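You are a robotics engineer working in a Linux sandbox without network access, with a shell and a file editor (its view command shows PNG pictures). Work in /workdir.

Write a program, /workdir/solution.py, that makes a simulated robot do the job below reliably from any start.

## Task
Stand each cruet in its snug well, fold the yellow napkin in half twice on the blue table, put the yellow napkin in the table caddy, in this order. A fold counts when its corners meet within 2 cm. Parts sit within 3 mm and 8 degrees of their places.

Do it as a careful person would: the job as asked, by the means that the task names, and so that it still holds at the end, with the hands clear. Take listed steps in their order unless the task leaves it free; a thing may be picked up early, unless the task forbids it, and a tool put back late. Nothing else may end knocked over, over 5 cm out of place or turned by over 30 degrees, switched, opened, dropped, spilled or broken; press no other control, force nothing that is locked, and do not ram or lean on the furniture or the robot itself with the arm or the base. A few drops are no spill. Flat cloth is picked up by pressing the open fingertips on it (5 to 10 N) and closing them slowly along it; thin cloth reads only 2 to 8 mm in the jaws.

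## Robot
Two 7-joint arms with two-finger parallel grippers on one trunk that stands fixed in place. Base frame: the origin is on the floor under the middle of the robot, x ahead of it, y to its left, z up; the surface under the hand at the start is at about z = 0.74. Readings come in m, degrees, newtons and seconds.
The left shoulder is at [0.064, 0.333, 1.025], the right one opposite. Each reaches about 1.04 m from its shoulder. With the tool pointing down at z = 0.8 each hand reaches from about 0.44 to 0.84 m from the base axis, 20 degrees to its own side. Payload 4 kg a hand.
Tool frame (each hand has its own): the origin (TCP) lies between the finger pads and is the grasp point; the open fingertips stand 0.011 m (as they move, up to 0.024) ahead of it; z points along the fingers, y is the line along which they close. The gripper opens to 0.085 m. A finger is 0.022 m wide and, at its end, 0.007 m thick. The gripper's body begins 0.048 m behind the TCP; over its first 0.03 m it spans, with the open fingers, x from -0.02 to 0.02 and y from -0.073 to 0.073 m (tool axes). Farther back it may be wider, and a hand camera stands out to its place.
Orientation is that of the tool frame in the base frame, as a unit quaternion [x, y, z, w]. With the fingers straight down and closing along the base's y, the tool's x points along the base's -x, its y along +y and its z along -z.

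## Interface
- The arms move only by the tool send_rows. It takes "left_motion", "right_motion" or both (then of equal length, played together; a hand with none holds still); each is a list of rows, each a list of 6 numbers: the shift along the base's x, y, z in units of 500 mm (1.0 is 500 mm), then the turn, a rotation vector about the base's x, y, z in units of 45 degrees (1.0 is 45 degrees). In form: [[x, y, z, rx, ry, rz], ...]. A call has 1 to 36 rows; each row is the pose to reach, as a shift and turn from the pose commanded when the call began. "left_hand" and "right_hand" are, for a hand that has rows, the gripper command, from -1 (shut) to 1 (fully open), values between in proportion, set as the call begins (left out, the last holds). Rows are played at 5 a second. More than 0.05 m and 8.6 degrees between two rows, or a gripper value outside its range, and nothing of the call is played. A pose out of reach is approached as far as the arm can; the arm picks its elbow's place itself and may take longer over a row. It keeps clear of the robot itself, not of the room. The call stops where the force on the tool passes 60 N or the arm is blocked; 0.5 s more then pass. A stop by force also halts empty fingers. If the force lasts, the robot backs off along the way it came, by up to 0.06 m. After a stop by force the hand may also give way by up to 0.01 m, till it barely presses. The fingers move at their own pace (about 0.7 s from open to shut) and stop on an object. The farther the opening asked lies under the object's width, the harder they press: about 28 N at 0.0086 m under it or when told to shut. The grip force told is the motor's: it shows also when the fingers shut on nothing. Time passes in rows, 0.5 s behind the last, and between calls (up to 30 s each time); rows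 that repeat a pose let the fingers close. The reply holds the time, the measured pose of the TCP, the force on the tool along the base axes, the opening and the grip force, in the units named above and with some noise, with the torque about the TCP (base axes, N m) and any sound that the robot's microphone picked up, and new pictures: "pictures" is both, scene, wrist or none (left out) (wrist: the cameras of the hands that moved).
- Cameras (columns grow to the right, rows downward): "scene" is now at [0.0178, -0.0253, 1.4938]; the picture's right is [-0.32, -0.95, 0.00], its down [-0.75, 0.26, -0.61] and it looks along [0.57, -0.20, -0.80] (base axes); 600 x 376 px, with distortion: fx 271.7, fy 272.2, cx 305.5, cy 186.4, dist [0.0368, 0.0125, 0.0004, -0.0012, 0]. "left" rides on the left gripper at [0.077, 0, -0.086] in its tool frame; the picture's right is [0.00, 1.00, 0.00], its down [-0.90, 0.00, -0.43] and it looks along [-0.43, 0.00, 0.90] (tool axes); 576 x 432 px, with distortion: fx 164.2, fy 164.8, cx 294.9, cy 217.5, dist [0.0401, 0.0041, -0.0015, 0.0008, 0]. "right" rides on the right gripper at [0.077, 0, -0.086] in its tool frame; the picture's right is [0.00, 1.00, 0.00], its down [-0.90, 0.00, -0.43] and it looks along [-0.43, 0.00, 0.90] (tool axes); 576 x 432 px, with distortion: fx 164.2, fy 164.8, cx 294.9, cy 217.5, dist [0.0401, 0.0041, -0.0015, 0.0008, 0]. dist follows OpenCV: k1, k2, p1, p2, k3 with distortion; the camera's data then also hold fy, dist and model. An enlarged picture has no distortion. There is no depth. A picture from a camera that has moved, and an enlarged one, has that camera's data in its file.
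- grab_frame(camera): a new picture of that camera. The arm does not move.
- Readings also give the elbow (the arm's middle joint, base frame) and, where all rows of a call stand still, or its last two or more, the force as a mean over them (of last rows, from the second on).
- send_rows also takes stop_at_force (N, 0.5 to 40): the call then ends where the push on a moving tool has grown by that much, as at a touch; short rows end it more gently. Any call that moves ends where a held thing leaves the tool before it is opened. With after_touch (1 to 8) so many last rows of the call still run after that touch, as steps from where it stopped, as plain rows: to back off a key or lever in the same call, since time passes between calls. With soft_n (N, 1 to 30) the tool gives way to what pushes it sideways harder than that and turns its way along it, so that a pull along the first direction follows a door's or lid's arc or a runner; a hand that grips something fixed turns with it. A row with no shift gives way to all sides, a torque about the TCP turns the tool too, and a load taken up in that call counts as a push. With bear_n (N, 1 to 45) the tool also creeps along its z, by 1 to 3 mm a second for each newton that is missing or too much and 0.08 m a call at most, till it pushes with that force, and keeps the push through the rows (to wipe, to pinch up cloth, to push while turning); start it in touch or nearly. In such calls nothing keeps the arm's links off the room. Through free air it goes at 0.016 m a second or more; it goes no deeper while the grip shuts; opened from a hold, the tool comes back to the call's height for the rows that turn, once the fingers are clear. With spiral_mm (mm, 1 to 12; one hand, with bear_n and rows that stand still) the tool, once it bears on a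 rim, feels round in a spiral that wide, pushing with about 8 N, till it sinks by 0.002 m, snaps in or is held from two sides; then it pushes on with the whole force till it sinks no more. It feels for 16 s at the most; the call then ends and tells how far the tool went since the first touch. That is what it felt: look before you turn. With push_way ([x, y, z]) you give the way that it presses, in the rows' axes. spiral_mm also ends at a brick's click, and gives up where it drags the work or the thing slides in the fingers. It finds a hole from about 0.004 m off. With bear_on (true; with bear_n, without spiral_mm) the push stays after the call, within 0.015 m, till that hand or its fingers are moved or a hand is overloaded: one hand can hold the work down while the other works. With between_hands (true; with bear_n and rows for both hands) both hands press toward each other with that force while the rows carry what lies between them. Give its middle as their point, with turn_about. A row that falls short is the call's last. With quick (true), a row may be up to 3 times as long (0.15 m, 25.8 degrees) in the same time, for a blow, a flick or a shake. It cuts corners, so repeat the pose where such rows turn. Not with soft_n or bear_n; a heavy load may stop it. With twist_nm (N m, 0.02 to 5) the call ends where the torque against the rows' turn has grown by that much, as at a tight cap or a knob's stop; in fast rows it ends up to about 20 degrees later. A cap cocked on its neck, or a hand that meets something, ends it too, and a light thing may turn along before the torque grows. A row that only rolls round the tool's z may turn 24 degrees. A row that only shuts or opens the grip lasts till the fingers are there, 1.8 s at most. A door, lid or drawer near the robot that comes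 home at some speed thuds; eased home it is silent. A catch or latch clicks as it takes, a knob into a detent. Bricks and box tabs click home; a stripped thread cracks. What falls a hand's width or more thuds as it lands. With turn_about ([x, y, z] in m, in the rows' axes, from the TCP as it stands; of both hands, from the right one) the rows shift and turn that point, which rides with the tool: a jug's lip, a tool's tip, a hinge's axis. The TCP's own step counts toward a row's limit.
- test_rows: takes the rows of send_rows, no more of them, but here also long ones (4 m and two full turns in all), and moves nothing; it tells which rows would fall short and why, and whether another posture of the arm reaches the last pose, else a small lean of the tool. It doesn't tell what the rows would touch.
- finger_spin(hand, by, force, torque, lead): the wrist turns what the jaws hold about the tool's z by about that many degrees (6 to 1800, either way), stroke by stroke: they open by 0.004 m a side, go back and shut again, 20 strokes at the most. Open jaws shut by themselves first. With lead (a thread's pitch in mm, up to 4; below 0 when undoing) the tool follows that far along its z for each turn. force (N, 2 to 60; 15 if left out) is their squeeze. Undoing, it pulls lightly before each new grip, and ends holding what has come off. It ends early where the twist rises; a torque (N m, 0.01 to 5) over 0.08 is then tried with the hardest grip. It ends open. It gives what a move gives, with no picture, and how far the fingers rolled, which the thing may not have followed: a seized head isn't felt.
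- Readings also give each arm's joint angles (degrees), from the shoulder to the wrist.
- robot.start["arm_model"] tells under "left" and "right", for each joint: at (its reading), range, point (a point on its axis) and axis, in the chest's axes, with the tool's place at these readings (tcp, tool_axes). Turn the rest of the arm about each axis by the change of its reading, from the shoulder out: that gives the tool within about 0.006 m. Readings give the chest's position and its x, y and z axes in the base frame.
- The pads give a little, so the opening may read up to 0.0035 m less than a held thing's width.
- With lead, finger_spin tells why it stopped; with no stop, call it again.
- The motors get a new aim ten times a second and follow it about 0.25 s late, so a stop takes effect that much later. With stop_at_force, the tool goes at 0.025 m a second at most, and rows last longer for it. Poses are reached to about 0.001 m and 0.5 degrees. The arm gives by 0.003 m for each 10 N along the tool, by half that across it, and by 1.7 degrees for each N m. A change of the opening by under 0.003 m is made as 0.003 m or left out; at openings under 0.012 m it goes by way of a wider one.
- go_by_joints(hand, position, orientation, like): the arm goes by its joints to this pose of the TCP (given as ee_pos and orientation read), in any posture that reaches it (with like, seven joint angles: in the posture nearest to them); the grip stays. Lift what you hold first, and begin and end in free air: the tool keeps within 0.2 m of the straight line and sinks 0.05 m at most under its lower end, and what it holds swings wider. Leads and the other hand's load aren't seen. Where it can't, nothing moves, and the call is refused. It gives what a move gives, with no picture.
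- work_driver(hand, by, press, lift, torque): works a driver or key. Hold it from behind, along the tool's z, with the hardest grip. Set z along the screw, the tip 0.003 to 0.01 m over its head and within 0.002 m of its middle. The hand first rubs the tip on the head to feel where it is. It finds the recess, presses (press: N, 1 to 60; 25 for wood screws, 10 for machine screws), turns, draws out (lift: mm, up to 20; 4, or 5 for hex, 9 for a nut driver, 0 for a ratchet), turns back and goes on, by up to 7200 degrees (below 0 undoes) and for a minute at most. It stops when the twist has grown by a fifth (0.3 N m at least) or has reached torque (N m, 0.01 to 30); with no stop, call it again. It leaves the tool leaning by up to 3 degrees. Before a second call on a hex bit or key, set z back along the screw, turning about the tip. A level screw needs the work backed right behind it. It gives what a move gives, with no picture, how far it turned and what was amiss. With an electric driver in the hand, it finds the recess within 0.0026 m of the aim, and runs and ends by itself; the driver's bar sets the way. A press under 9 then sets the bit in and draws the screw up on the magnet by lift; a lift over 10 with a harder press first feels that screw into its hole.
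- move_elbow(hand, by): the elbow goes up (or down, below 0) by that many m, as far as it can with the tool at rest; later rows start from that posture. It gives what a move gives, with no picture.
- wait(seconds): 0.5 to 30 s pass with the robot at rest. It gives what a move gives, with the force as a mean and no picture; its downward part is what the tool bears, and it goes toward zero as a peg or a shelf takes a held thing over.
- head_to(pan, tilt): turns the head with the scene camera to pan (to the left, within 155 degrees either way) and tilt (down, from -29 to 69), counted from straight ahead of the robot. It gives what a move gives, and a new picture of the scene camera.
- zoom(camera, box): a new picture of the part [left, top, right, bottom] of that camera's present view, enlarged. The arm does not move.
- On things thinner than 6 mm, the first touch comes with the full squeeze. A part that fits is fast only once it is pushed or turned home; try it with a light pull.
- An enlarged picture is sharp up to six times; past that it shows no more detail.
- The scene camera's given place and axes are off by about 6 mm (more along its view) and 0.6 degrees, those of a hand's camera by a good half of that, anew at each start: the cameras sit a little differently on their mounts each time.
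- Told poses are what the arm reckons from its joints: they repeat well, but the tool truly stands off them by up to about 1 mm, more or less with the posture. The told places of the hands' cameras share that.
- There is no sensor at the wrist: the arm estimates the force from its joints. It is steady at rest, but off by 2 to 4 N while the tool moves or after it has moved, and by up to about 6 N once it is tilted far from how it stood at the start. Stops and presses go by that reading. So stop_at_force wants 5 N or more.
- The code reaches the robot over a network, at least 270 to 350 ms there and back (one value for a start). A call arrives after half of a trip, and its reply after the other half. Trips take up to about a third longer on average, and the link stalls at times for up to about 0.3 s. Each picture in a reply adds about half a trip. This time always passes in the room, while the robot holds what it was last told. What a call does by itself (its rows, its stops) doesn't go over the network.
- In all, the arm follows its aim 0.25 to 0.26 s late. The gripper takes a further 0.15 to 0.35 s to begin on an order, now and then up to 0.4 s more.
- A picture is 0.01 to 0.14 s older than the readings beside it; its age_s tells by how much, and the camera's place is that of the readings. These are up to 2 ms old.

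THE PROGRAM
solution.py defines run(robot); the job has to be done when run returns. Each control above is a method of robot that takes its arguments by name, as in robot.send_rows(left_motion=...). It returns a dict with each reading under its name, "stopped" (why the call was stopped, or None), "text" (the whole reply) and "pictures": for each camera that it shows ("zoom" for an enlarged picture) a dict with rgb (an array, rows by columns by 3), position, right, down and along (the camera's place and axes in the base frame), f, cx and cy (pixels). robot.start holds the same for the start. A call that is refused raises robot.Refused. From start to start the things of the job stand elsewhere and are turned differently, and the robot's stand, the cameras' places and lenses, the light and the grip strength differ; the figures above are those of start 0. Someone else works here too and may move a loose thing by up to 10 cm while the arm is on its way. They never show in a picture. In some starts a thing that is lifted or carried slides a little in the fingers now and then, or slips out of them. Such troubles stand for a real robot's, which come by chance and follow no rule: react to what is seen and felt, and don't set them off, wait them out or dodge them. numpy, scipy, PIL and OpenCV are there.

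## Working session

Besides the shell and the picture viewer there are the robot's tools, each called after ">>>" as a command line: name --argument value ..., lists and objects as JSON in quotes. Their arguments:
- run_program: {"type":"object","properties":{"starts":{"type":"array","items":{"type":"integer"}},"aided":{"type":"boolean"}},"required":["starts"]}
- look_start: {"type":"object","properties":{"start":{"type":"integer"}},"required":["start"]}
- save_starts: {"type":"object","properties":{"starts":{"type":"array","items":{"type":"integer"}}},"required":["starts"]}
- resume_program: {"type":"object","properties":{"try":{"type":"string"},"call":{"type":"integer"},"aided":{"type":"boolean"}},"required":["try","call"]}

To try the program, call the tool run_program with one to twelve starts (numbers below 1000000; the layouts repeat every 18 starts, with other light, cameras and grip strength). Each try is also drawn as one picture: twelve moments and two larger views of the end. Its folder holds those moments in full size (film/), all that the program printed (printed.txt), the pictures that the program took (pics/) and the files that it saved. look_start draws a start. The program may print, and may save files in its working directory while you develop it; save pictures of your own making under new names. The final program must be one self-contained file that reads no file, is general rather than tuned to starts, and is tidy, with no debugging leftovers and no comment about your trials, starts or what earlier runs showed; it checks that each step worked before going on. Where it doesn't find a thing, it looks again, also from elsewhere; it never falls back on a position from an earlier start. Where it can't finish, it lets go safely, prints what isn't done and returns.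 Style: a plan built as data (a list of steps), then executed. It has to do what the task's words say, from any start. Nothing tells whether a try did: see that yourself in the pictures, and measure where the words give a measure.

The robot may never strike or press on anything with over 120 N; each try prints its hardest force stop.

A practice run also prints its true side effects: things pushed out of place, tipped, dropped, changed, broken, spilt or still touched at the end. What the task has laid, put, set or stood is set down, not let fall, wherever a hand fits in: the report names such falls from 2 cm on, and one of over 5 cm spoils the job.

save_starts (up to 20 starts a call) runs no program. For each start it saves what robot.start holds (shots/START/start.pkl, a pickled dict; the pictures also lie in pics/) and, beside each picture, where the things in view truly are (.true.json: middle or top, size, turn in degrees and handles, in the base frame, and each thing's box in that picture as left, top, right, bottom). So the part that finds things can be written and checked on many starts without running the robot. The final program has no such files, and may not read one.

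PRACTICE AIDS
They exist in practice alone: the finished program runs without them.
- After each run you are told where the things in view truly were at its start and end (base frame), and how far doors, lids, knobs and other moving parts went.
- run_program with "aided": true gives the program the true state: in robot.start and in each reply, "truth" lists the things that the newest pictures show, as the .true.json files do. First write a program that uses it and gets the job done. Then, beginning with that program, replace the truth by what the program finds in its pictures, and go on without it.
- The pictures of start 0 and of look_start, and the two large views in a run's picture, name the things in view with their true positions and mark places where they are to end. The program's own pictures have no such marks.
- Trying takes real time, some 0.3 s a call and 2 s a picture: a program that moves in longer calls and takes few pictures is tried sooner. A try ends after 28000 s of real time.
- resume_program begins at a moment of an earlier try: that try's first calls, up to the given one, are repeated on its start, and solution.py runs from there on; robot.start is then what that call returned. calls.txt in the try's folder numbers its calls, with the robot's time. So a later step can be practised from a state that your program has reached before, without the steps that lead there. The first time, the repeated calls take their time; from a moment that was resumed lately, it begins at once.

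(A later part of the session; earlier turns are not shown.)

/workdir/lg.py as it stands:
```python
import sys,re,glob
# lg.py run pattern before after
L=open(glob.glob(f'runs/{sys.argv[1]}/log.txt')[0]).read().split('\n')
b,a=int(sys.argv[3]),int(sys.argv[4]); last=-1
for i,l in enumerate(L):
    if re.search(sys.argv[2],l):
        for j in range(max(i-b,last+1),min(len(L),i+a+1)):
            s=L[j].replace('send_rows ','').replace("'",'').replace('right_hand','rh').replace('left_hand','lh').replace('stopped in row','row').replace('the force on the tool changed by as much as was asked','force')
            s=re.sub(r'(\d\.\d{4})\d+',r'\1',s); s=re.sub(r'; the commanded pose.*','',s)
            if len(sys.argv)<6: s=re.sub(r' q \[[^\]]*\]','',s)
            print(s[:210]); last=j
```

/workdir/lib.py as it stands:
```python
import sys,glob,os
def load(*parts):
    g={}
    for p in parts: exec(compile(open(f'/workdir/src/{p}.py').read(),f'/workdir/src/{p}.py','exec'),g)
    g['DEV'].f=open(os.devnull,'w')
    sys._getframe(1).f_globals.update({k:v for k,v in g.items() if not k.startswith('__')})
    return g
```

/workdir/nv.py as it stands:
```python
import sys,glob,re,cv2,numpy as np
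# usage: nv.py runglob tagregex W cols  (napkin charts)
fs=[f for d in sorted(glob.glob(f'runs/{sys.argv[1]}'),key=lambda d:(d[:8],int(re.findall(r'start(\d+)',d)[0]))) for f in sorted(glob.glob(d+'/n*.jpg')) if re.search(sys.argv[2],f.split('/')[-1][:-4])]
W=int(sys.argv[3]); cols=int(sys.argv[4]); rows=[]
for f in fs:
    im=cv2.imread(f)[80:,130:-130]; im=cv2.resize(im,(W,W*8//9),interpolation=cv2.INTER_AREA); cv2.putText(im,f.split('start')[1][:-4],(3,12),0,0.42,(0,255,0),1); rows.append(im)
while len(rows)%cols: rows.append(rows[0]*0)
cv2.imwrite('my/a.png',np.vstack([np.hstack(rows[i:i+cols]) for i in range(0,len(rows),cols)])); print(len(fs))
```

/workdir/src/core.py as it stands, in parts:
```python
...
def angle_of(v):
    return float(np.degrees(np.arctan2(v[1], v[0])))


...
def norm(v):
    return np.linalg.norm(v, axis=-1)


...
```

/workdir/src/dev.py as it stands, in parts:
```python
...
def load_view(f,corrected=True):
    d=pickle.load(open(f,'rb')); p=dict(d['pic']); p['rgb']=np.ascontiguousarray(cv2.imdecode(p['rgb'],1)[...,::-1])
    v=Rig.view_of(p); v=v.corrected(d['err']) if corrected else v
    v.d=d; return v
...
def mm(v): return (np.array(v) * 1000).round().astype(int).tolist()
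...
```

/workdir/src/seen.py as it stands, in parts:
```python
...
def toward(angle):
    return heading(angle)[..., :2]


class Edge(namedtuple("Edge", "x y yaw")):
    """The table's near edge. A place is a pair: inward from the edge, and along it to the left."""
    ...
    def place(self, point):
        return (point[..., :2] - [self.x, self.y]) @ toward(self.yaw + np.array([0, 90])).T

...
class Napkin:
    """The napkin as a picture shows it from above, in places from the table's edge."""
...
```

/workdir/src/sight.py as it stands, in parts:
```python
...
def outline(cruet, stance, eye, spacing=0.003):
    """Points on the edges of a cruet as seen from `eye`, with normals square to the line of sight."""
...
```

```bash
cd /workdir; grep "^R" runs/027_start18/log.txt | cut -c1-170 | head -50; python nv.py '027_*' '_(f1|f1done|creased|f2done|f3)$' 360 5
```

```text
R lane Edge(x=np.float64(0.4400982317286167), y=np.float64(0.0), yaw=np.float64(-0.13628641675936276)) -0.5249914906620614 -0.12299149066206105 -0.32399149066206123
R spread [[209, -186], [70, -480]] true [[350, -189, 1], [208, -190, 1], [73, -480, 1], [244, -476, 1]]
R spread [[76, -151], [-14, -465]] true [[342, -178, 1], [76, -153, 1], [-12, -466, 1], [244, -476, 1]]
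R spread [[18, -154], [7, -487]] true [[355, -164, 1], [19, -160, 1], [8, -489, 1], [252, -460, 1]]
R spread [[-15, -156], [-16, -492]] true [[320, -138, 1], [-14, -163, -1], [-15, -492, -4], [243, -448, 1]]
R skew [[7, 4], [11, 0]]
R taken [0.0015, 0.0015] [[-15, -156], [-16, -492]] true [[319, -137, 1], [-6, -165, 16], [-6, -489, 17], [243, -448, 1]]
R hold [0.0015, 0.0015]
R hang [[-9, -137, 40], [-48, -164, 374], [-47, -490, 376], [-45, -453, 54]]
R hold [0.0015, 0.0015]
R lower [[20, -148], [44, -479]] true [[16, -150, 1], [243, -164, 149], [244, -490, 151], [40, -473, 14]]
R hold [0.0015, 0.0015]
R laid [[-2, -149, 1], [28, -155, 24], [53, -479, 25], [56, -472, 7]]
R edge [[14, -264], [10, -392]] [[12, -244], [7, -412]] true [[351, -228, 1], [347, -253, 2], [15, -246, 1], [24, -255, 1]]
R edge [[-17, -258], [-19, -384]] [[-19, -238], [-23, -404]] true [[322, -218, 1], [317, -242, 2], [-18, -239, 1], [-9, -249, 0]]
R skew [[5, 3], [-11, 6]]
R taken [0.0021, 0.0021] [[-19, -238], [-23, -404]] true [[321, -218, 1], [317, -242, 2], [-11, -244, 20], [-4, -252, 12]]
R hold [0.0021, 0.0021]
R hang [[-48, -236, 33], [-27, -248, 43], [-45, -247, 376], [-42, -255, 367]]
R hold [0.0021, 0.0021]
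R lower [[38, -232], [45, -406]] true [[48, -235, 1], [59, -245, 1], [245, -248, 152], [252, -255, 144]]
R hold [0.0021, 0.0021]
R laid [[42, -237, 1], [53, -246, 1], [47, -242, 25], [55, -249, 18]]
R edge [[44, -255], [43, -386]] [[43, -235], [43, -406]] true [[42, -237, 1], [53, -247, 1], [46, -238, 4], [50, -245, 3]]
R edge [[-22, -259], [-23, -388]] [[-23, -239], [-25, -408]] true [[-27, -241, -3], [-16, -250, -3], [-23, -242, 1], [-19, -248, 1]]
R taken [0.0033] [[-23, -239], [-25, -408]] true [[-31, -250, 7], [-18, -257, 3], [-19, -244, 23], [-15, -252, 20]]
R hold [0.0033]
R hold [0.0033]
R hang [[169, 87, 222], [170, 61, 204], [201, 111, 238], [205, 104, 233]]
R hold [0.0033]
R laid [[50, 100, 35], [64, 95, 27], [70, 110, 48], [74, 103, 47]]
10
```

View /workdir/my/a.png

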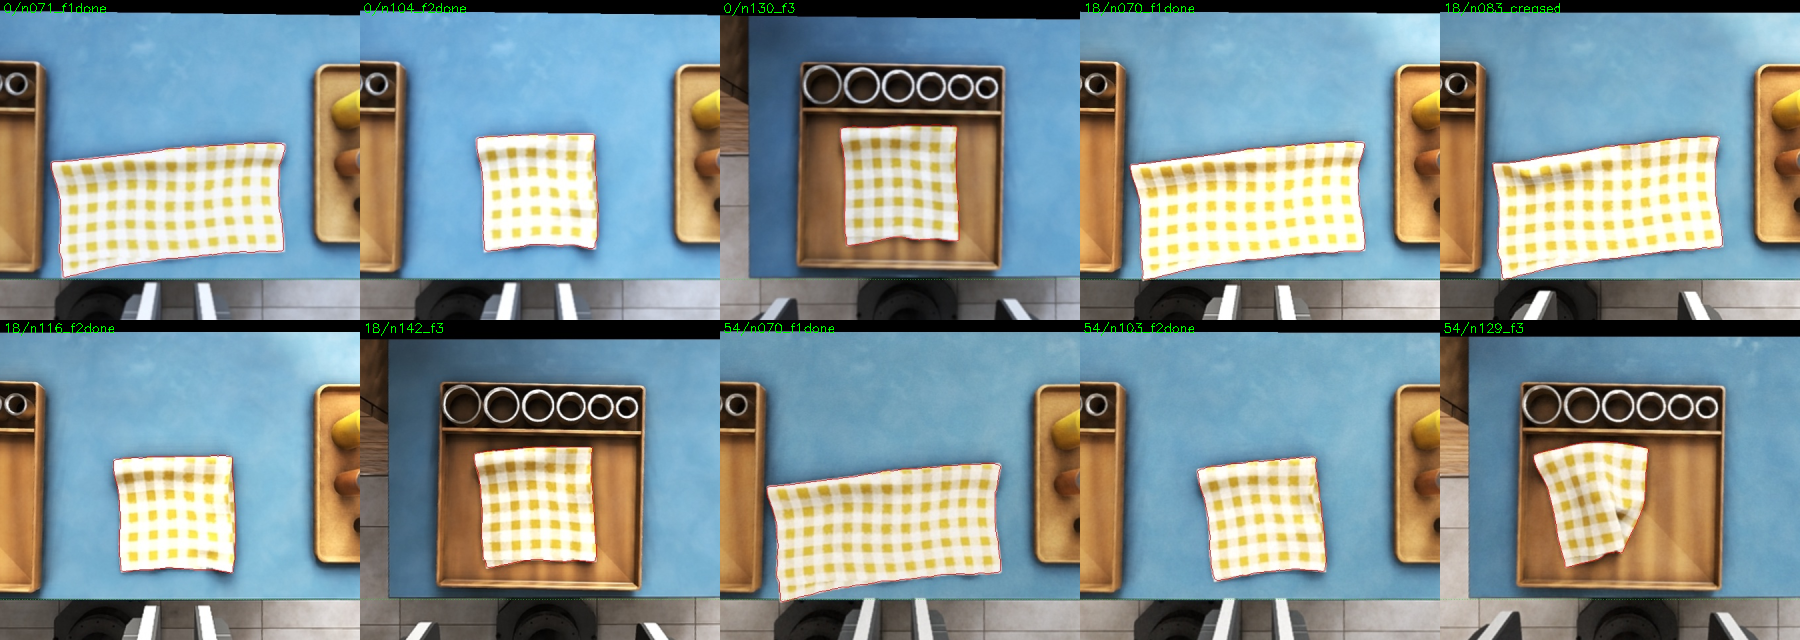

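```bash
cd /workdir; for s in 36 72 18; do python lg.py 027_start$s 'R taken' 1 3 q | head -5 | cut -c1-400; grep -A3 -m1 "R taken" runs/027_start$s/log.txt | cut -c1-600 | tail -3; done | grep -v "^R" | head -20; cat > t12.py <<'EOF'
from lib import *; load('core','dev','sight','seen')
for f in sorted(glob.glob('runs/025*[08]/v*_d1.pkl'))+sorted(glob.glob('runs/025*/v*_flat.pkl'))+sorted(glob.glob('runs/025*/v*_over.pkl'))+sorted(glob.glob('runs/027_start18/v*_spread.pkl')):
    v=load_view(f); e=Edge(0.438,0,0); n=Napkin(v,e,-0.32)
    c=[np.array(t['own_corners']) for t in v.d['truth'] if t['name']=='yellow napkin'][0]
    k=np.array([n.outline[(n.outline@toward(a)).argmax()] for a in (45,135,-135,-45)]); a=angle_of(k[1]-k[2])-90
    print(f[5:],mm(k),mm(e.place(c)[3]),'diag',mm([norm(k[1]-k[3]),norm(k[0]-k[2])]),'lean',round(angle_of(k[0]-k[1])-a,1),round(angle_of(k[3]-k[2])-a,1),'area',round(n.area,4))
EOF
python t12.py | head -40; grep -h "f1 hang" runs/025*/log.txt
```

```text
59 t 177.0 {lh: -1.0, rh: -1.0} left [0.4179, -0.1701, 0.7548] F [-10.2, 4.7, 1.5] gap 0.0018 q [57, 62, -24, 108, 121, 63, -64] right [0.4205, -0.4748, 0.7606] F [1.2, 1.2, -0.7] gap 0.0018 q [-96, 72, -45, 13
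60 t 182.2 {} left [0.3958, -0.1689, 1.1288] F [0.2, 0.4, 1.0] gap 0.0018 q [35, 27, -50, 75, 48, 67, 18] right [0.3826, -0.4774, 1.1226] F [2.2, 0.5, 0.5] gap 0.0018 q [-70, 6, -17, 97, -33, 86, -7] 

60 send_rows t 182.2 {} left [0.3958, -0.1689, 1.1288] F [0.2, 0.4, 1.0] gap 0.0018 q [35, 27, -50, 75, 48, 67, 18] right [0.3826, -0.4774, 1.1226] F [2.2, 0.5, 0.5] gap 0.0018 q [-70, 6, -17, 97, -33, 86, -7] 
58 t 178.0 {lh: -1.0, rh: -1.0} left [0.417, -0.1722, 0.7543] F [-12.5, 6.3, -4.2] gap 0.0018 q [57, 62, -24, 108, 122, 64, -64] right [0.4214, -0.4765, 0.7605] F [-1.9, -1.8, -1.0] gap 0.0018 q [-95, 72, -45, 
59 t 183.5 {} left [0.3989, -0.1713, 1.1295] F [-0.5, 1.3, 1.3] gap 0.0018 q [35, 27, -50, 75, 48, 67, 18] right [0.3819, -0.4787, 1.1232] F [-0.2, -1.8, -0.3] gap 0.0018 q [-70, 6, -17, 97, -34, 86, -7] 

59 send_rows t 183.5 {} left [0.3989, -0.1713, 1.1295] F [-0.5, 1.3, 1.3] gap 0.0018 q [35, 27, -50, 75, 48, 67, 18] right [0.3819, -0.4787, 1.1232] F [-0.2, -1.8, -0.3] gap 0.0018 q [-70, 6, -17, 97, -34, 86, -7] 
58 t 178.3 {lh: -1.0, rh: -1.0} left [0.4232, -0.1725, 0.7611] F [-1.3, -0.2, -1.5] gap 0.0015 q [58, 62, -23, 107, 120, 64, -64] right [0.4212, -0.479, 0.7605] F [-3.3, 3.4, -5.0] gap 0.0015 q [-95, 71, -44, 1
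59 t 183.6 {} left [0.3836, -0.1708, 1.1228] F [-1.1, 0.9, -0.4] gap 0.0015 q [36, 27, -50, 76, 47, 68, 16] right [0.3822, -0.4801, 1.1228] F [-3.0, 2.2, -2.6] gap 0.0015 q [-70, 6, -17, 97, -33, 86, -6] 
60 zoom scene f1Hhang
59 send_rows t 183.6 {} left [0.3836, -0.1708, 1.1228] F [-1.1, 0.9, -0.4] gap 0.0015 q [36, 27, -50, 76, 47, 68, 16] right [0.3822, -0.4801, 1.1228] F [-3.0, 2.2, -2.6] gap 0.0015 q [-70, 6, -17, 97, -33, 86, -6] 
60 zoom scene f1Hhang
025_start0/v009_d1.pkl [[362, -183], [39, -167], [46, -501], [268, -490]] [233, -466] diag [396, 448] lean -4.0 1.6 area 0.0741
025_start18/v009_d1.pkl [[499, -244], [29, -154], [6, -475], [476, -435]] [226, -461] diag [528, 544] lean -6.7 9.0 area 0.1057
025_start90/v009_d1.pkl [[355, -176], [38, -160], [37, -485], [259, -475]] [229, -460] diag [385, 443] lean -2.7 2.8 area 0.074
025_start0/v018_flat.pkl [[375, -155], [45, -184], [90, -512], [387, -487]] [351, -478] diag [457, 457] lean -2.8 -3.0 area 0.1017
025_start18/v018_flat.pkl [[356, -130], [17, -145], [64, -476], [361, -451]] [330, -448] diag [460, 453] lean -5.5 -3.3 area 0.1013
025_start36/v018_flat.pkl [[367, -158], [40, -184], [84, -508], [380, -485]] [349, -476] diag [454, 450] lean -3.2 -3.3 area 0.0995
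025_start54/v018_flat.pkl [[353, -142], [23, -160], [70, -483], [360, -458]] [331, -460] diag [450, 443] lean -5.2 -3.4 area 0.0974
025_start72/v018_flat.pkl [[367, -160], [44, -187], [86, -511], [377, -487]] [350, -480] diag [448, 450] lean -2.6 -2.7 area 0.0985
025_start90/v018_flat.pkl [[366, -156], [45, -180], [86, -498], [377, -475]] [347, -470] diag [444, 442] lean -3.1 -2.8 area 0.0957
025_start0/v027_over.pkl [[330, -185], [-3, -175], [-13, -506], [288, -530]] [261, -493] diag [459, 470] lean 0.0 -2.8 area 0.1092
025_start0/v036_over.pkl [[329, -185], [-7, -176], [-10, -508], [293, -526]] [262, -493] diag [461, 468] lean -1.0 -2.9 area 0.1092
025_start18/v027_over.pkl [[331, -151], [-7, -135], [-13, -471], [290, -489]] [261, -465] diag [462, 470] lean -1.7 -2.4 area 0.1086
025_start36/v027_over.pkl [[324, -184], [-8, -174], [-17, -503], [285, -523]] [259, -490] diag [456, 467] lean -0.2 -2.2 area 0.1075
025_start36/v036_over.pkl [[323, -183], [-11, -174], [-17, -503], [285, -523]] [259, -491] diag [458, 467] lean -0.5 -2.7 area 0.1079
025_start54/v027_over.pkl [[325, -163], [-4, -150], [-11, -478], [284, -496]] [260, -476] diag [450, 461] lean -1.0 -2.3 area 0.1045
025_start54/v036_over.pkl [[323, -162], [-7, -150], [-10, -479], [285, -495]] [260, -476] diag [452, 460] lean -1.6 -2.6 area 0.1046
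025_start72/v027_over.pkl [[318, -187], [-9, -180], [-12, -506], [285, -523]] [263, -490] diag [452, 459] lean -0.7 -2.7 area 0.1052
025_start90/v027_over.pkl [[321, -183], [-3, -172], [-11, -494], [281, -515]] [258, -486] diag [445, 455] lean -0.5 -2.7 area 0.1024
025_start90/v036_over.pkl [[318, -181], [-8, -174], [-10, -494], [283, -513]] [258, -486] diag [447, 453] lean -0.9 -3.4 area 0.1023
027_start18/v033_spread.pkl [[339, -180], [77, -154], [-10, -465], [271, -487]] [245, -477] diag [385, 451] lean 10.0 11.2 area 0.0872
027_start18/v042_spread.pkl [[350, -164], [22, -159], [9, -485], [279, -469]] [253, -460] diag [403, 468] lean 1.4 5.7 area 0.0948
027_start18/v051_spread.pkl [[319, -141], [-11, -163], [-13, -489], [271, -459]] [244, -449] diag [409, 481] lean 4.2 6.4 area 0.1005
R f1 hang [[451, -153, 779], [402, -159, 1108], [403, -480, 1109], [432, -474, 793]]
R f1 hang [[450, -154, 776], [403, -156, 1107], [401, -482, 1108], [420, -472, 792]]
R f1 hang [[449, -151, 779], [402, -159, 1109], [401, -479, 1109], [420, -470, 794]]
R f1 hang [[449, -151, 781], [401, -158, 1110], [402, -481, 1108], [424, -469, 792]]
R f1 hang [[451, -154, 778], [403, -162, 1107], [403, -478, 1108], [421, -472, 793]]
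R f1 hang [[451, -153, 780], [401, -161, 1109], [401, -479, 1109], [423, -473, 793]]
```

```bash
cd /workdir; ls src; wc -l src/*.py | head -40; cat src/core.py | head -400
```

```text
cl.py
cl2.py
cl3.py
cl4.py
cloth.py
core.py
cruets.py
dev.py
main0.py
seen.py
sight.py
x1.py
x2.py
x3.py
x4.py
x5.py
x6.py
x7.py
x8.py
x9.py
    89 src/cl.py
    22 src/cl2.py
    90 src/cl3.py
    40 src/cl4.py
   247 src/cloth.py
   296 src/core.py
   391 src/cruets.py
    49 src/dev.py
    10 src/main0.py
   136 src/seen.py
   286 src/sight.py
   123 src/x1.py
    51 src/x2.py
    29 src/x3.py
    13 src/x4.py
    39 src/x5.py
    48 src/x6.py
     6 src/x7.py
    20 src/x8.py
    37 src/x9.py
  2022 total
"""Stand six cruets in their wells, fold the napkin in half twice and lay it in the caddy.

Lengths are in metres and angles in degrees, in the robot's base frame. A pose is a pair of a
position and a rotation. The plan is a list of steps, built in `build_plan` and worked off in `run`.
"""
from collections import namedtuple

import cv2
import numpy as np
from scipy import ndimage
from scipy.optimize import least_squares
from scipy.spatial.transform import Rotation

TABLE_Z = 0.74
UP = np.array([0.0, 0.0, 1.0])
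HANDS = ("left", "right")
FULL_GAP = 0.085
WRIST_TO_TCP = 0.3095
WRIST_REACH = 0.70
HAND_CAMERA = np.array([0.077, 0.0, -0.086])
FREE_Z = 0.93


class Failure(Exception):
    """A step did not work; the message tells what was seen or felt."""


# ---------------------------------------------------------------- geometry

def heading(angle):
    """Level unit vector (or vectors) at `angle` from the base's x axis."""
    a = np.radians(angle)
    return np.stack([np.cos(a), np.sin(a), np.zeros_like(a)], -1)


def angle_of(v):
    return float(np.degrees(np.arctan2(v[1], v[0])))


def wrap(angle):
    return (angle + 180.0) % 360.0 - 180.0


def norm(v):
    return np.linalg.norm(v, axis=-1)


def unit(v):
    return v / np.maximum(norm(v), 1e-12)[..., None]


def at_height(p, z):
    return np.array([p[0], p[1], z], float)


def tool(yaw, tilt, roll=180.0):
    """Fingers down, leaning by `tilt` toward `yaw`; with roll 180 the camera leads."""
    return Rotation.from_euler("ZYZ", [yaw, 180.0 - tilt, roll], degrees=True)


def raised(pose, z):
    """The pose, lifted to height z if it is lower."""
    return at_height(pose[0], max(z, pose[0][2])), pose[1]


def viewpoint(target, distance, yaw, tilt, roll=180.0):
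    """The pose in which a hand's camera sees `target` well clear of the fingers."""
    turn = tool(yaw, tilt, roll)
    return target - turn.apply(HAND_CAMERA + UP * distance), turn


def tip_reach(gap):
    """How far the fingertips stand ahead of the TCP at this opening."""
    return 0.024 - 0.013 * (gap / FULL_GAP) ** 2


# ---------------------------------------------------------------- pictures

class View:
    """An enlarged, distortion-free picture with its pinhole camera."""

    def __init__(self, rgb, origin, axes, focal, centre):
        self.rgb, self.origin, self.axes, self.focal, self.centre = rgb, origin, axes, focal, centre

    def corrected(self, error):
        """The same picture with the camera shifted by error[:3] and turned by error[3:]."""
        axes = Rotation.from_rotvec(error[3:]).as_matrix() @ self.axes
        return View(self.rgb, self.origin + error[:3] @ self.axes, axes, self.focal, self.centre)

    def coarse(self, point, cell):
        """The picture shrunk until a pixel is at least `cell` wide at the distance of `point`."""
        scale = min(1.0, norm(point - self.origin) / self.focal / cell)
        rgb = cv2.resize(self.rgb, None, fx=scale, fy=scale, interpolation=cv2.INTER_AREA)
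        return View(rgb, self.origin, self.axes, self.focal * scale, (self.centre + 0.5) * scale - 0.5)

    def pixels(self, points):
        d = (points - self.origin) @ self.axes.T
        return self.centre + self.focal * d[..., :2] / np.maximum(d[..., 2:], 1e-3)

    def inside(self, pixels, margin=2):
        size = np.array(self.rgb.shape[1::-1])
        return np.all((pixels >= margin) & (pixels < size - margin), -1)

    def on_plane(self, pixels, z):
        """Where the rays through these pixels meet the level plane at height z."""
        x = (pixels - self.centre) / self.focal
        rays = np.concatenate([x, np.ones_like(x[..., :1])], -1) @ self.axes
        return self.origin + rays * (z - self.origin[2]) / rays[..., 2:]


def sample(image, pixels):
    """Values of an image at a two-dimensional array of pixel places."""
    return cv2.remap(image, pixels.astype(np.float32), None, cv2.INTER_LINEAR, borderMode=cv2.BORDER_REPLICATE)


# ---------------------------------------------------------------- the robot

class Arm:
    """Kinematics of one arm, from the robot's own model of it."""

    def __init__(self, start, hand):
        model, chest = start["arm_model"][hand], np.array(start["chest position"])
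        self.side = 1 if hand == "left" else -1
        self.home = np.radians(model["at"])
        self.limits = np.array(model["range"])
        self.points = np.array(model["point"]) + chest
        self.axes = unit(np.array(model["axis"]))
        self.tcp = np.array(model["tcp"]) + chest
        self.frame = Rotation.from_matrix(np.array(model["tool_axes"]).T).as_matrix()
        self.shoulder = self.points[1]

    def bearing(self, point):
        return angle_of(point - self.shoulder)

    def stretch(self, pose):
        """Distance of the wrist from the shoulder at this pose."""
        return norm(pose[0] - pose[1].apply(UP * WRIST_TO_TCP) - self.shoulder)

    def forward(self, joints):
        turn, shift, points, axes = np.eye(3), np.zeros(3), [], []
        for point, axis, change in zip(self.points, self.axes, joints - self.home):
            points.append(turn @ point + shift)
            axes.append(turn @ axis)
            step = cv2.Rodrigues(axes[-1] * change)[0]
            turn, shift = step @ turn, step @ (shift - points[-1]) + points[-1]
        return turn @ self.tcp + shift, turn @ self.frame, np.array(points), np.array(axes)

    def swivel(self, points):
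        """How far the elbow leans outward from straight above the shoulder-wrist line."""
        line = unit(points[5] - points[1])
        aside = unit(np.cross(UP, line))
        elbow = points[3] - points[1]
        return self.side * np.arctan2(elbow @ aside, elbow @ np.cross(line, aside))

    def solve(self, pose, swivel=20.0):
        """Joint angles for a pose with the elbow up, or None if there are none within the limits."""
        goal, frame, lean = pose[0], pose[1].as_matrix(), np.radians(swivel)
        toward = np.radians(self.bearing(goal - frame[:, 2] * WRIST_TO_TCP))
        joints = np.array([-self.side * toward - lean, 0.8, -lean, 1.3, lean, 0.9, 0.0])
        _, now, _, axes = self.forward(joints)
        d = now.T @ frame
        joints[6] = np.arctan2(d[1, 0] - d[0, 1], d[0, 0] + d[1, 1]) * np.sign(axes[6] @ now[:, 2])
        for _ in range(30):
            tcp, now, points, axes = self.forward(joints)
            turn = cv2.Rodrigues(frame @ now.T)[0].ravel()
            miss = np.r_[goal - tcp, 0.3 * turn, 0.1 * (lean - self.swivel(points))]
            if np.abs(miss).max() < 5e-4:
                angles = wrap(np.degrees(joints))
                free = (angles > self.limits[:, 0] + 4) & (angles < self.limits[:, 1] - 4)
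                return angles if free.all() else None
            slopes = np.vstack([np.cross(axes, tcp - points).T, 0.3 * axes.T, np.zeros(7)])
            for i in range(4):
                moved = points.copy()
                moved[i + 1:] += 1e-4 * np.cross(axes[i], points[i + 1:] - points[i])
                slopes[6, i] = 1e3 * (self.swivel(moved) - self.swivel(points))
            step = np.linalg.solve(slopes.T @ slopes + 1e-5 * np.eye(7), slopes.T @ miss)
            joints = joints + step * min(1.0, 0.4 / np.abs(step).max())
        return None


class Rig:
    """The robot with its latest readings: moves in base coordinates, and calibrated views."""

    def __init__(self, robot):
        self.robot, self.state = robot, robot.start
        self.arms = {hand: Arm(robot.start, hand) for hand in HANDS}
        self.lenses = {name: self.view_of(picture) for name, picture in robot.start["pictures"].items()}
        self.start_poses = {hand: self.pose(hand) for hand in HANDS}
        self.camera_errors = {name: np.zeros(6) for name in self.lenses}

    @staticmethod
    def view_of(picture):
        axes = np.array([picture["right"], picture["down"], picture["along"]], float)
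        return View(picture["rgb"], np.array(picture["position"], float), axes, picture["f"],
                    np.array([picture["cx"], picture["cy"]]))

    def call(self, name, **arguments):
        reply = getattr(self.robot, name)(**arguments)
        if "left_ee_pos" in reply:
            self.state = reply
        DEV.called(self, name, arguments, reply)  #dbg
        return reply

    def pose(self, hand):
        return np.array(self.state[hand + "_ee_pos"]), Rotation.from_quat(self.state[hand + "_orientation"])

    def gap(self, hand):
        return self.state[hand + "_finger_gap"]

    def follow(self, paths, step=0.04, grip=None, hold=1, **options):
        """Lead the hands together through their poses; returns why the robot stopped, if it did."""
        rows = {hand: [self.pose(hand)] for hand in paths}
        for goals in zip(*paths.values()):
            legs = [(rows[hand][-1], p - rows[hand][-1][0], (r * rows[hand][-1][1].inv()).as_rotvec())
                    for hand, (p, r) in zip(paths, goals)]
            count = int(max(max(norm(shift) / step, np.degrees(norm(turn)) / 7) for _, shift, turn in legs)) + 1
            for hand, ((p, r), shift, turn) in zip(paths, legs):
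                rows[hand] += [(p + shift * k / count, Rotation.from_rotvec(turn * k / count) * r)
                               for k in range(1, count + 1)]
        rows = {hand: poses[1:] + poses[-1:] * hold for hand, poses in rows.items()}
        for first in range(0, len(next(iter(rows.values()))), 36):
            if first and not all(self.arrived(hand, poses[first - 1], 0.01) for hand, poses in rows.items()):
                return "a hand fell short"
            arguments = dict(options)
            for hand, poses in rows.items():
                p0, r0 = self.pose(hand)
                arguments[hand + "_motion"] = [
                    np.r_[(p - p0) / 0.5, (r * r0.inv()).as_rotvec(degrees=True) / 45].tolist()
                    for p, r in poses[first:first + 36]]
                if grip is not None:
                    arguments[hand + "_hand"] = float(np.clip(2 * grip / FULL_GAP - 1, -1, 1))
            stopped = self.call("send_rows", **arguments)["stopped"]
            if stopped:
                return stopped
        return None

    def move(self, hand, *poses, **options):
        return self.follow({hand: poses}, **options)

    def shift(self, hand, by, **options):
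        p, r = self.pose(hand)
        return self.move(hand, (p + by, r), **options)

    def grip(self, hand, gap):
        return self.shift(hand, np.zeros(3), grip=gap, hold=0)

    def arrived(self, hand, pose, within=0.005):
        p, r = self.pose(hand)
        return norm(p - pose[0]) < within and np.degrees((r * pose[1].inv()).magnitude()) < 4

    def swing(self, hand, pose):
        """Rise into free air, go by the joints into the posture with the elbow up, and come down."""
        if self.pose(hand)[0][2] < FREE_Z - 0.02:
            self.move(hand, raised(self.pose(hand), FREE_Z), hold=0)
        above = raised(pose, FREE_Z)
        for swivel in (20, 0, 40, -20):
            joints = self.arms[hand].solve(above, swivel)
            if joints is None:
                continue
            try:
                self.call("go_by_joints", hand=hand, position=above[0].tolist(),
                          orientation=above[1].as_quat().tolist(), like=joints.tolist())
                break
            except self.robot.Refused:
                DEV.log("refused swing", swivel)  #dbg
                continue
        if not self.arrived(hand, pose):
            self.move(hand, above, pose)
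        return self.arrived(hand, pose, 0.02)

    def turn_head(self, point):
        sight = point - self.lenses["scene"].origin
        tilt = float(np.degrees(np.arctan2(-sight[2], norm(sight[:2]))))
        reply = self.call("head_to", pan=angle_of(sight), tilt=min(tilt, 68.0))
        self.lenses["scene"] = self.view_of(reply["pictures"]["scene"])

    def camera(self, name):
        """The whole view of a camera from where it is now, without a picture."""
        lens = self.lenses[name]
        if name not in HANDS:
            return lens
        (p0, r0), (p, r) = self.start_poses[name], self.pose(name)
        turn = r * r0.inv()
        return View(lens.rgb, p + turn.apply(lens.origin - p0), turn.apply(lens.axes), lens.focal, lens.centre)

    def look(self, name, point, radius):
        """An enlarged picture of what lies within `radius` of a point."""
        whole = self.camera(name)
        size = np.array(whole.rgb.shape[1::-1])
        corners = whole.pixels(point + radius * np.vstack([heading(np.arange(0, 360, 45)), UP * 0.5]))
        low, high = corners.min(0), corners.max(0)
        half = size / 2 * np.clip(((high - low) / size).max(), 1 / 6, 1)
        middle = np.clip((low + high) / 2, half, size - half)
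        box = np.r_[middle - half, middle + half].round().astype(int).tolist()
        picture = self.call("zoom", camera=name, box=box)["pictures"]["zoom"]
        return self.view_of(picture).corrected(self.camera_errors[name])
```

```bash
cd /workdir; cat src/seen.py | head -300; cat src/dev.py | head -150
```

```text
# ---------------------------------------------------------------- the table's edge and the napkin

SIDE = 0.34
INWARD, ALONG = np.eye(2)


def toward(angle):
    return heading(angle)[..., :2]


class Edge(namedtuple("Edge", "x y yaw")):
    """The table's near edge. A place is a pair: inward from the edge, and along it to the left."""

    def point(self, place, height=0.0):
        return np.array([self.x, self.y, TABLE_Z + height]) + np.asarray(place) @ heading(self.yaw + np.array([0, 90]))

    def place(self, point):
        return (point[..., :2] - [self.x, self.y]) @ toward(self.yaw + np.array([0, 90])).T

    def chart(self, middle, cell=0.001):
        """A chart whose cells are places, reaching a little beyond the edge."""
        chart = Chart((-0.06, middle - 0.4), (0.5, middle + 0.4), cell)
        chart.places, chart.xy = chart.xy, self.point(chart.xy)[..., :2]
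        return chart


def near_edge(table):
    """The side of the table's outline that faces the robot."""
    corners = cv2.boxPoints(cv2.minAreaRect(table)).astype(float)
    sides = (corners + np.roll(corners, 1, 0)) / 2
    inward = max(unit(corners.mean(0) - sides), key=lambda way: way @ corners.mean(0))
    return Edge(*(inward * (table @ inward).min()), angle_of(inward))


def fit_edge(view, edge, middle):
    """The straight line at which the blue ends, near a guess of it; None if too little of it shows."""
    chart = edge.chart(middle)
    rgb, seen = (part[:100] for part in chart.draw(view, TABLE_Z))
    blue = cv2.GaussianBlur(rgb.astype(np.float32), (0, 0), 1.0) @ np.float32([-1, 0, 1])
    if not seen[-1].any():
        return None
    blue = blue > 0.5 * np.percentile(blue[-1][seen[-1]], 85)
    first = ndimage.minimum_filter1d(blue, 9, axis=0, origin=-4).argmax(0)
    columns = np.flatnonzero((first > 3) & seen[first - 4, np.arange(len(first))])
    inward, along = chart.places[first[columns], columns].T
    lines = [(start, slope) for start in np.arange(-0.04, 0.03, 0.001) for slope in np.arange(-0.06, 0.061, 0.004)]
    on_line = max((np.abs(inward - start - slope * (along - middle)) < 0.0012 for start, slope in lines), key=np.sum)
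    if on_line.sum() < 120:
        return None
    slope, start = np.polyfit(along[on_line], inward[on_line] - chart.cell / 2, 1)
    return Edge(*edge.point((start, 0))[:2], edge.yaw - np.degrees(np.arctan(slope)))


def disc(radius):
    size = 2 * int(round(radius)) + 1
    return cv2.getStructuringElement(cv2.MORPH_ELLIPSE, (size, size))


def largest(mask, weights=None):
    labels, count = ndimage.label(mask)
    sizes = np.bincount(labels.ravel(), None if weights is None else weights.ravel())[1:]
    return labels == 1 + sizes.argmax() if count else mask


def napkin_mask(rgb, seen, on_table, cell):
    """Where a chart shows the napkin: its colours lie between its own white and its yellow."""
    rgb = cv2.GaussianBlur(rgb.astype(np.float32), (0, 0), 0.7) + 6
    green, blue = rgb[..., 1] / rgb[..., 0], rgb[..., 2] / rgb[..., 0]
    near = disc(0.012 / cell)
    yellow = seen & on_table & (green > 0.72) & (green - blue > 0.25)
    pale = seen & on_table & (np.abs(green - 1) < 0.14) & (np.abs(blue - green) < 0.16) & (rgb[..., 0] > 70)
    checks = largest((cv2.dilate(yellow.astype(np.uint8), near) & cv2.dilate(pale.astype(np.uint8), near)) > 0)
    if (checks & pale).sum() * cell ** 2 < 0.001:
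        return np.zeros_like(seen)
    tone = rgb / np.median(rgb[checks & pale], 0)
    green, blue = tone[..., 1] / tone[..., 0], tone[..., 2] / tone[..., 0]
    redder = np.interp(blue, (0.25, 1.0), (0.82, 1.0)) - green
    mask = seen & (redder < 0.07) & (blue < 1.22) & (tone[..., 0] > np.where(on_table, 0.15, 0.72))
    mask = cv2.morphologyEx(mask.astype(np.uint8), cv2.MORPH_OPEN, disc(0.003 / cell))
    mask = largest(mask, (checks & yellow).astype(float)).astype(np.uint8)
    return ndimage.binary_fill_holes(cv2.morphologyEx(mask, cv2.MORPH_CLOSE, disc(0.012 / cell)))


class Napkin:
    """The napkin as a picture shows it from above, in places from the table's edge."""

    def __init__(self, view, edge, middle, height=0.002, depth=1.0):
        self.chart = chart = edge.chart(middle)
        self.rgb, self.seen = chart.draw(view, TABLE_Z + height)
        inward = chart.places[..., 0]
        self.mask = napkin_mask(self.rgb, self.seen & (inward < depth), inward > 0.002, chart.cell)
        self.area = self.mask.sum() * chart.cell ** 2
        DEV.napkin(self)  #dbg
        if self.area < 0.006:
            raise Failure("the napkin is not in sight")
        contour = max(cv2.findContours(self.mask.astype(np.uint8), cv2.RETR_EXTERNAL, cv2.CHAIN_APPROX_NONE)[0], key=len)
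        self.outline = chart.places[contour[:, 0, 1], contour[:, 0, 0]]
        self.middle = chart.places[self.mask].mean(0)
        _, size, angle = cv2.minAreaRect(self.outline.astype(np.float32))
        self.length, self.width = max(size), min(size)
        self.angle = angle if size[0] > size[1] else angle - 90

    def corner(self, angle):
        """The corner that points toward `angle`, where straight lines through its two sides cross."""
        tip = self.outline[(self.outline @ toward(angle)).argmax()]
        around, normals, offsets = self.outline - tip, [], []
        for side in (90, -90):
            points = around[(norm(around) > 0.01) & (norm(around) < 0.06) & (around @ toward(angle + side) > 0)]
            if len(points) < 10:
                return tip
            dx, dy, x, y = cv2.fitLine(np.float32(points * 1000), cv2.DIST_HUBER, 1.0, 0.01, 0.01).ravel()
            normals.append((-dy, dx))
            offsets.append((y * dx - x * dy) / 1000)
        crossing = np.linalg.lstsq(normals, offsets, rcond=None)[0]
        return tip + crossing if norm(crossing) < 0.02 else tip

    def near_corners(self):
        """The left and the right end of the side that faces the robot."""
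        square = (self.angle + 45) % 90 - 45
        return np.array([self.corner(square + 135), self.corner(square - 135)])

    def near_side(self, along):
        """How far inward the napkin begins, over a finger's width at this place along the edge."""
        columns = (np.abs(self.chart.places[0, :, 1] - along) < 0.01) & self.mask.any(0)
        return float(np.median(self.chart.places[self.mask[:, columns].argmax(0), 0, 0])) if columns.any() else 1.0

    def room(self):
        """From where to where along the edge the table is bare around the napkin, over the napkin's side."""
        inward, along = self.chart.places[..., 0], self.chart.places[0, :, 1]
        taken = self.seen & (blueness(self.rgb) < 0) & (inward > 0.01) & (inward < SIDE + 0.02)
        taken &= cv2.dilate(self.mask.astype(np.uint8), disc(5)) == 0
        taken = along[cv2.morphologyEx(taken.astype(np.uint8), cv2.MORPH_OPEN, disc(5)).any(0)]
        taken = taken[np.abs(taken - self.middle[1]) > 0.08]
        return taken[taken < self.middle[1]].max(initial=along[0]), taken[taken > self.middle[1]].min(initial=along[-1])

import pickle, os
np.set_printoptions(precision=4, suppress=True, linewidth=200)
class Dev:
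    def __init__(s): s.f=None; s.T={}; s.n=0; s.tag=''; s.last=None
    def log(s,*a):
        if s.f is None: s.f=open('log.txt','w')
        print(*a,file=s.f,flush=True)
    def truth(s,r):
        for t in r.get('truth') or []:
            if 'centre' in t: s.T[t['name']]=t
    def off(s,c,st):
        t=s.T.get(c.name+' cruet')
        return '' if t is None else f"err {((st.foot+st.axis*c.height/2-t['centre'])*1000).round(1)}"
    def called(s,rig,name,args,r):
        s.n+=1; s.truth(r)
        if name=='zoom':
            p=dict(r['pictures']['zoom']); p['rgb']=cv2.imencode('.png',p['rgb'][...,::-1])[1]
            pickle.dump(dict(pic=p,cam=args['camera'],tag=s.tag,err=rig.camera_errors[args['camera']].copy(),truth=r.get('truth'),
                state={k:v for k,v in rig.state.items() if k not in('pictures','text','truth','arm_model')}),open(f'v{s.n:03d}_{s.tag}.pkl','wb'))
            s.log(s.n,'zoom',args['camera'],s.tag); return
        hs=[h for h in HANDS if h+'_motion' in args or args.get('hand')==h]
        st=rig.state
        s.log(s.n,name,'t',st['time'],{k:v for k,v in args.items() if 'motion' not in k and k not in('position','orientation','like')},
              *[f"{h} {st[h+'_ee_pos']} F {st[h+'_contact_force']} gap {st[h+'_finger_gap']} q {[round(x) for x in st[h+'_joint angles']]}" for h in hs],'STOP '+r['stopped'] if r.get('stopped') else '')
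        extra=[l for l in r.get('text','').split('\n') if l.strip() and not l.startswith(('left','right','time','chest','head','truth','stopped'))]
        if extra: s.log('     ',' | '.join(extra)[:400])
DEV=Dev()
def load_view(f,corrected=True):
    d=pickle.load(open(f,'rb')); p=dict(d['pic']); p['rgb']=np.ascontiguousarray(cv2.imdecode(p['rgb'],1)[...,::-1])
    v=Rig.view_of(p); v=v.corrected(d['err']) if corrected else v
    v.d=d; return v
import re
def start_no(): return int(re.findall(r'start(\d+)', os.getcwd())[-1])
def mm(v): return (np.array(v) * 1000).round().astype(int).tolist()
def own(job):
    c = np.array(DEV.T['yellow napkin']['own_corners']); return np.c_[job.edge.place(c), c[:, 2] - 0.74]
def spread(c): return mm(max(norm(a - b) for a in c for b in c))
def _corners(job, c):
    if 'yellow napkin' not in DEV.T: return mm(c)
    return f"{mm(c)} true {mm(own(job))}"
def _snap(job, tag):
    if 'yellow napkin' not in DEV.T: return
    old = DEV.tag; DEV.tag = old + tag; job.rig.look('scene', job.edge.point((0.15, job.lane)), 0.3); DEV.tag = old; DEV.log('R', tag, mm(own(job)))
def _napkin(n):
    if not DEV.save: return
    im = np.ascontiguousarray(n.rgb[..., ::-1] * n.seen[..., None]); cv2.drawContours(im, cv2.findContours(n.mask.astype(np.uint8), 0, 1)[0], -1, (0, 0, 255), 1)
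    im[60, ::4] = (0, 255, 0); cv2.imwrite(f'n{DEV.n:03d}_{DEV.tag}.jpg', im[::-1, ::-1])
DEV.corners = _corners; DEV.snap = _snap; DEV.mm = mm; DEV.napkin = _napkin; DEV.save = 'start' in os.getcwd()
```

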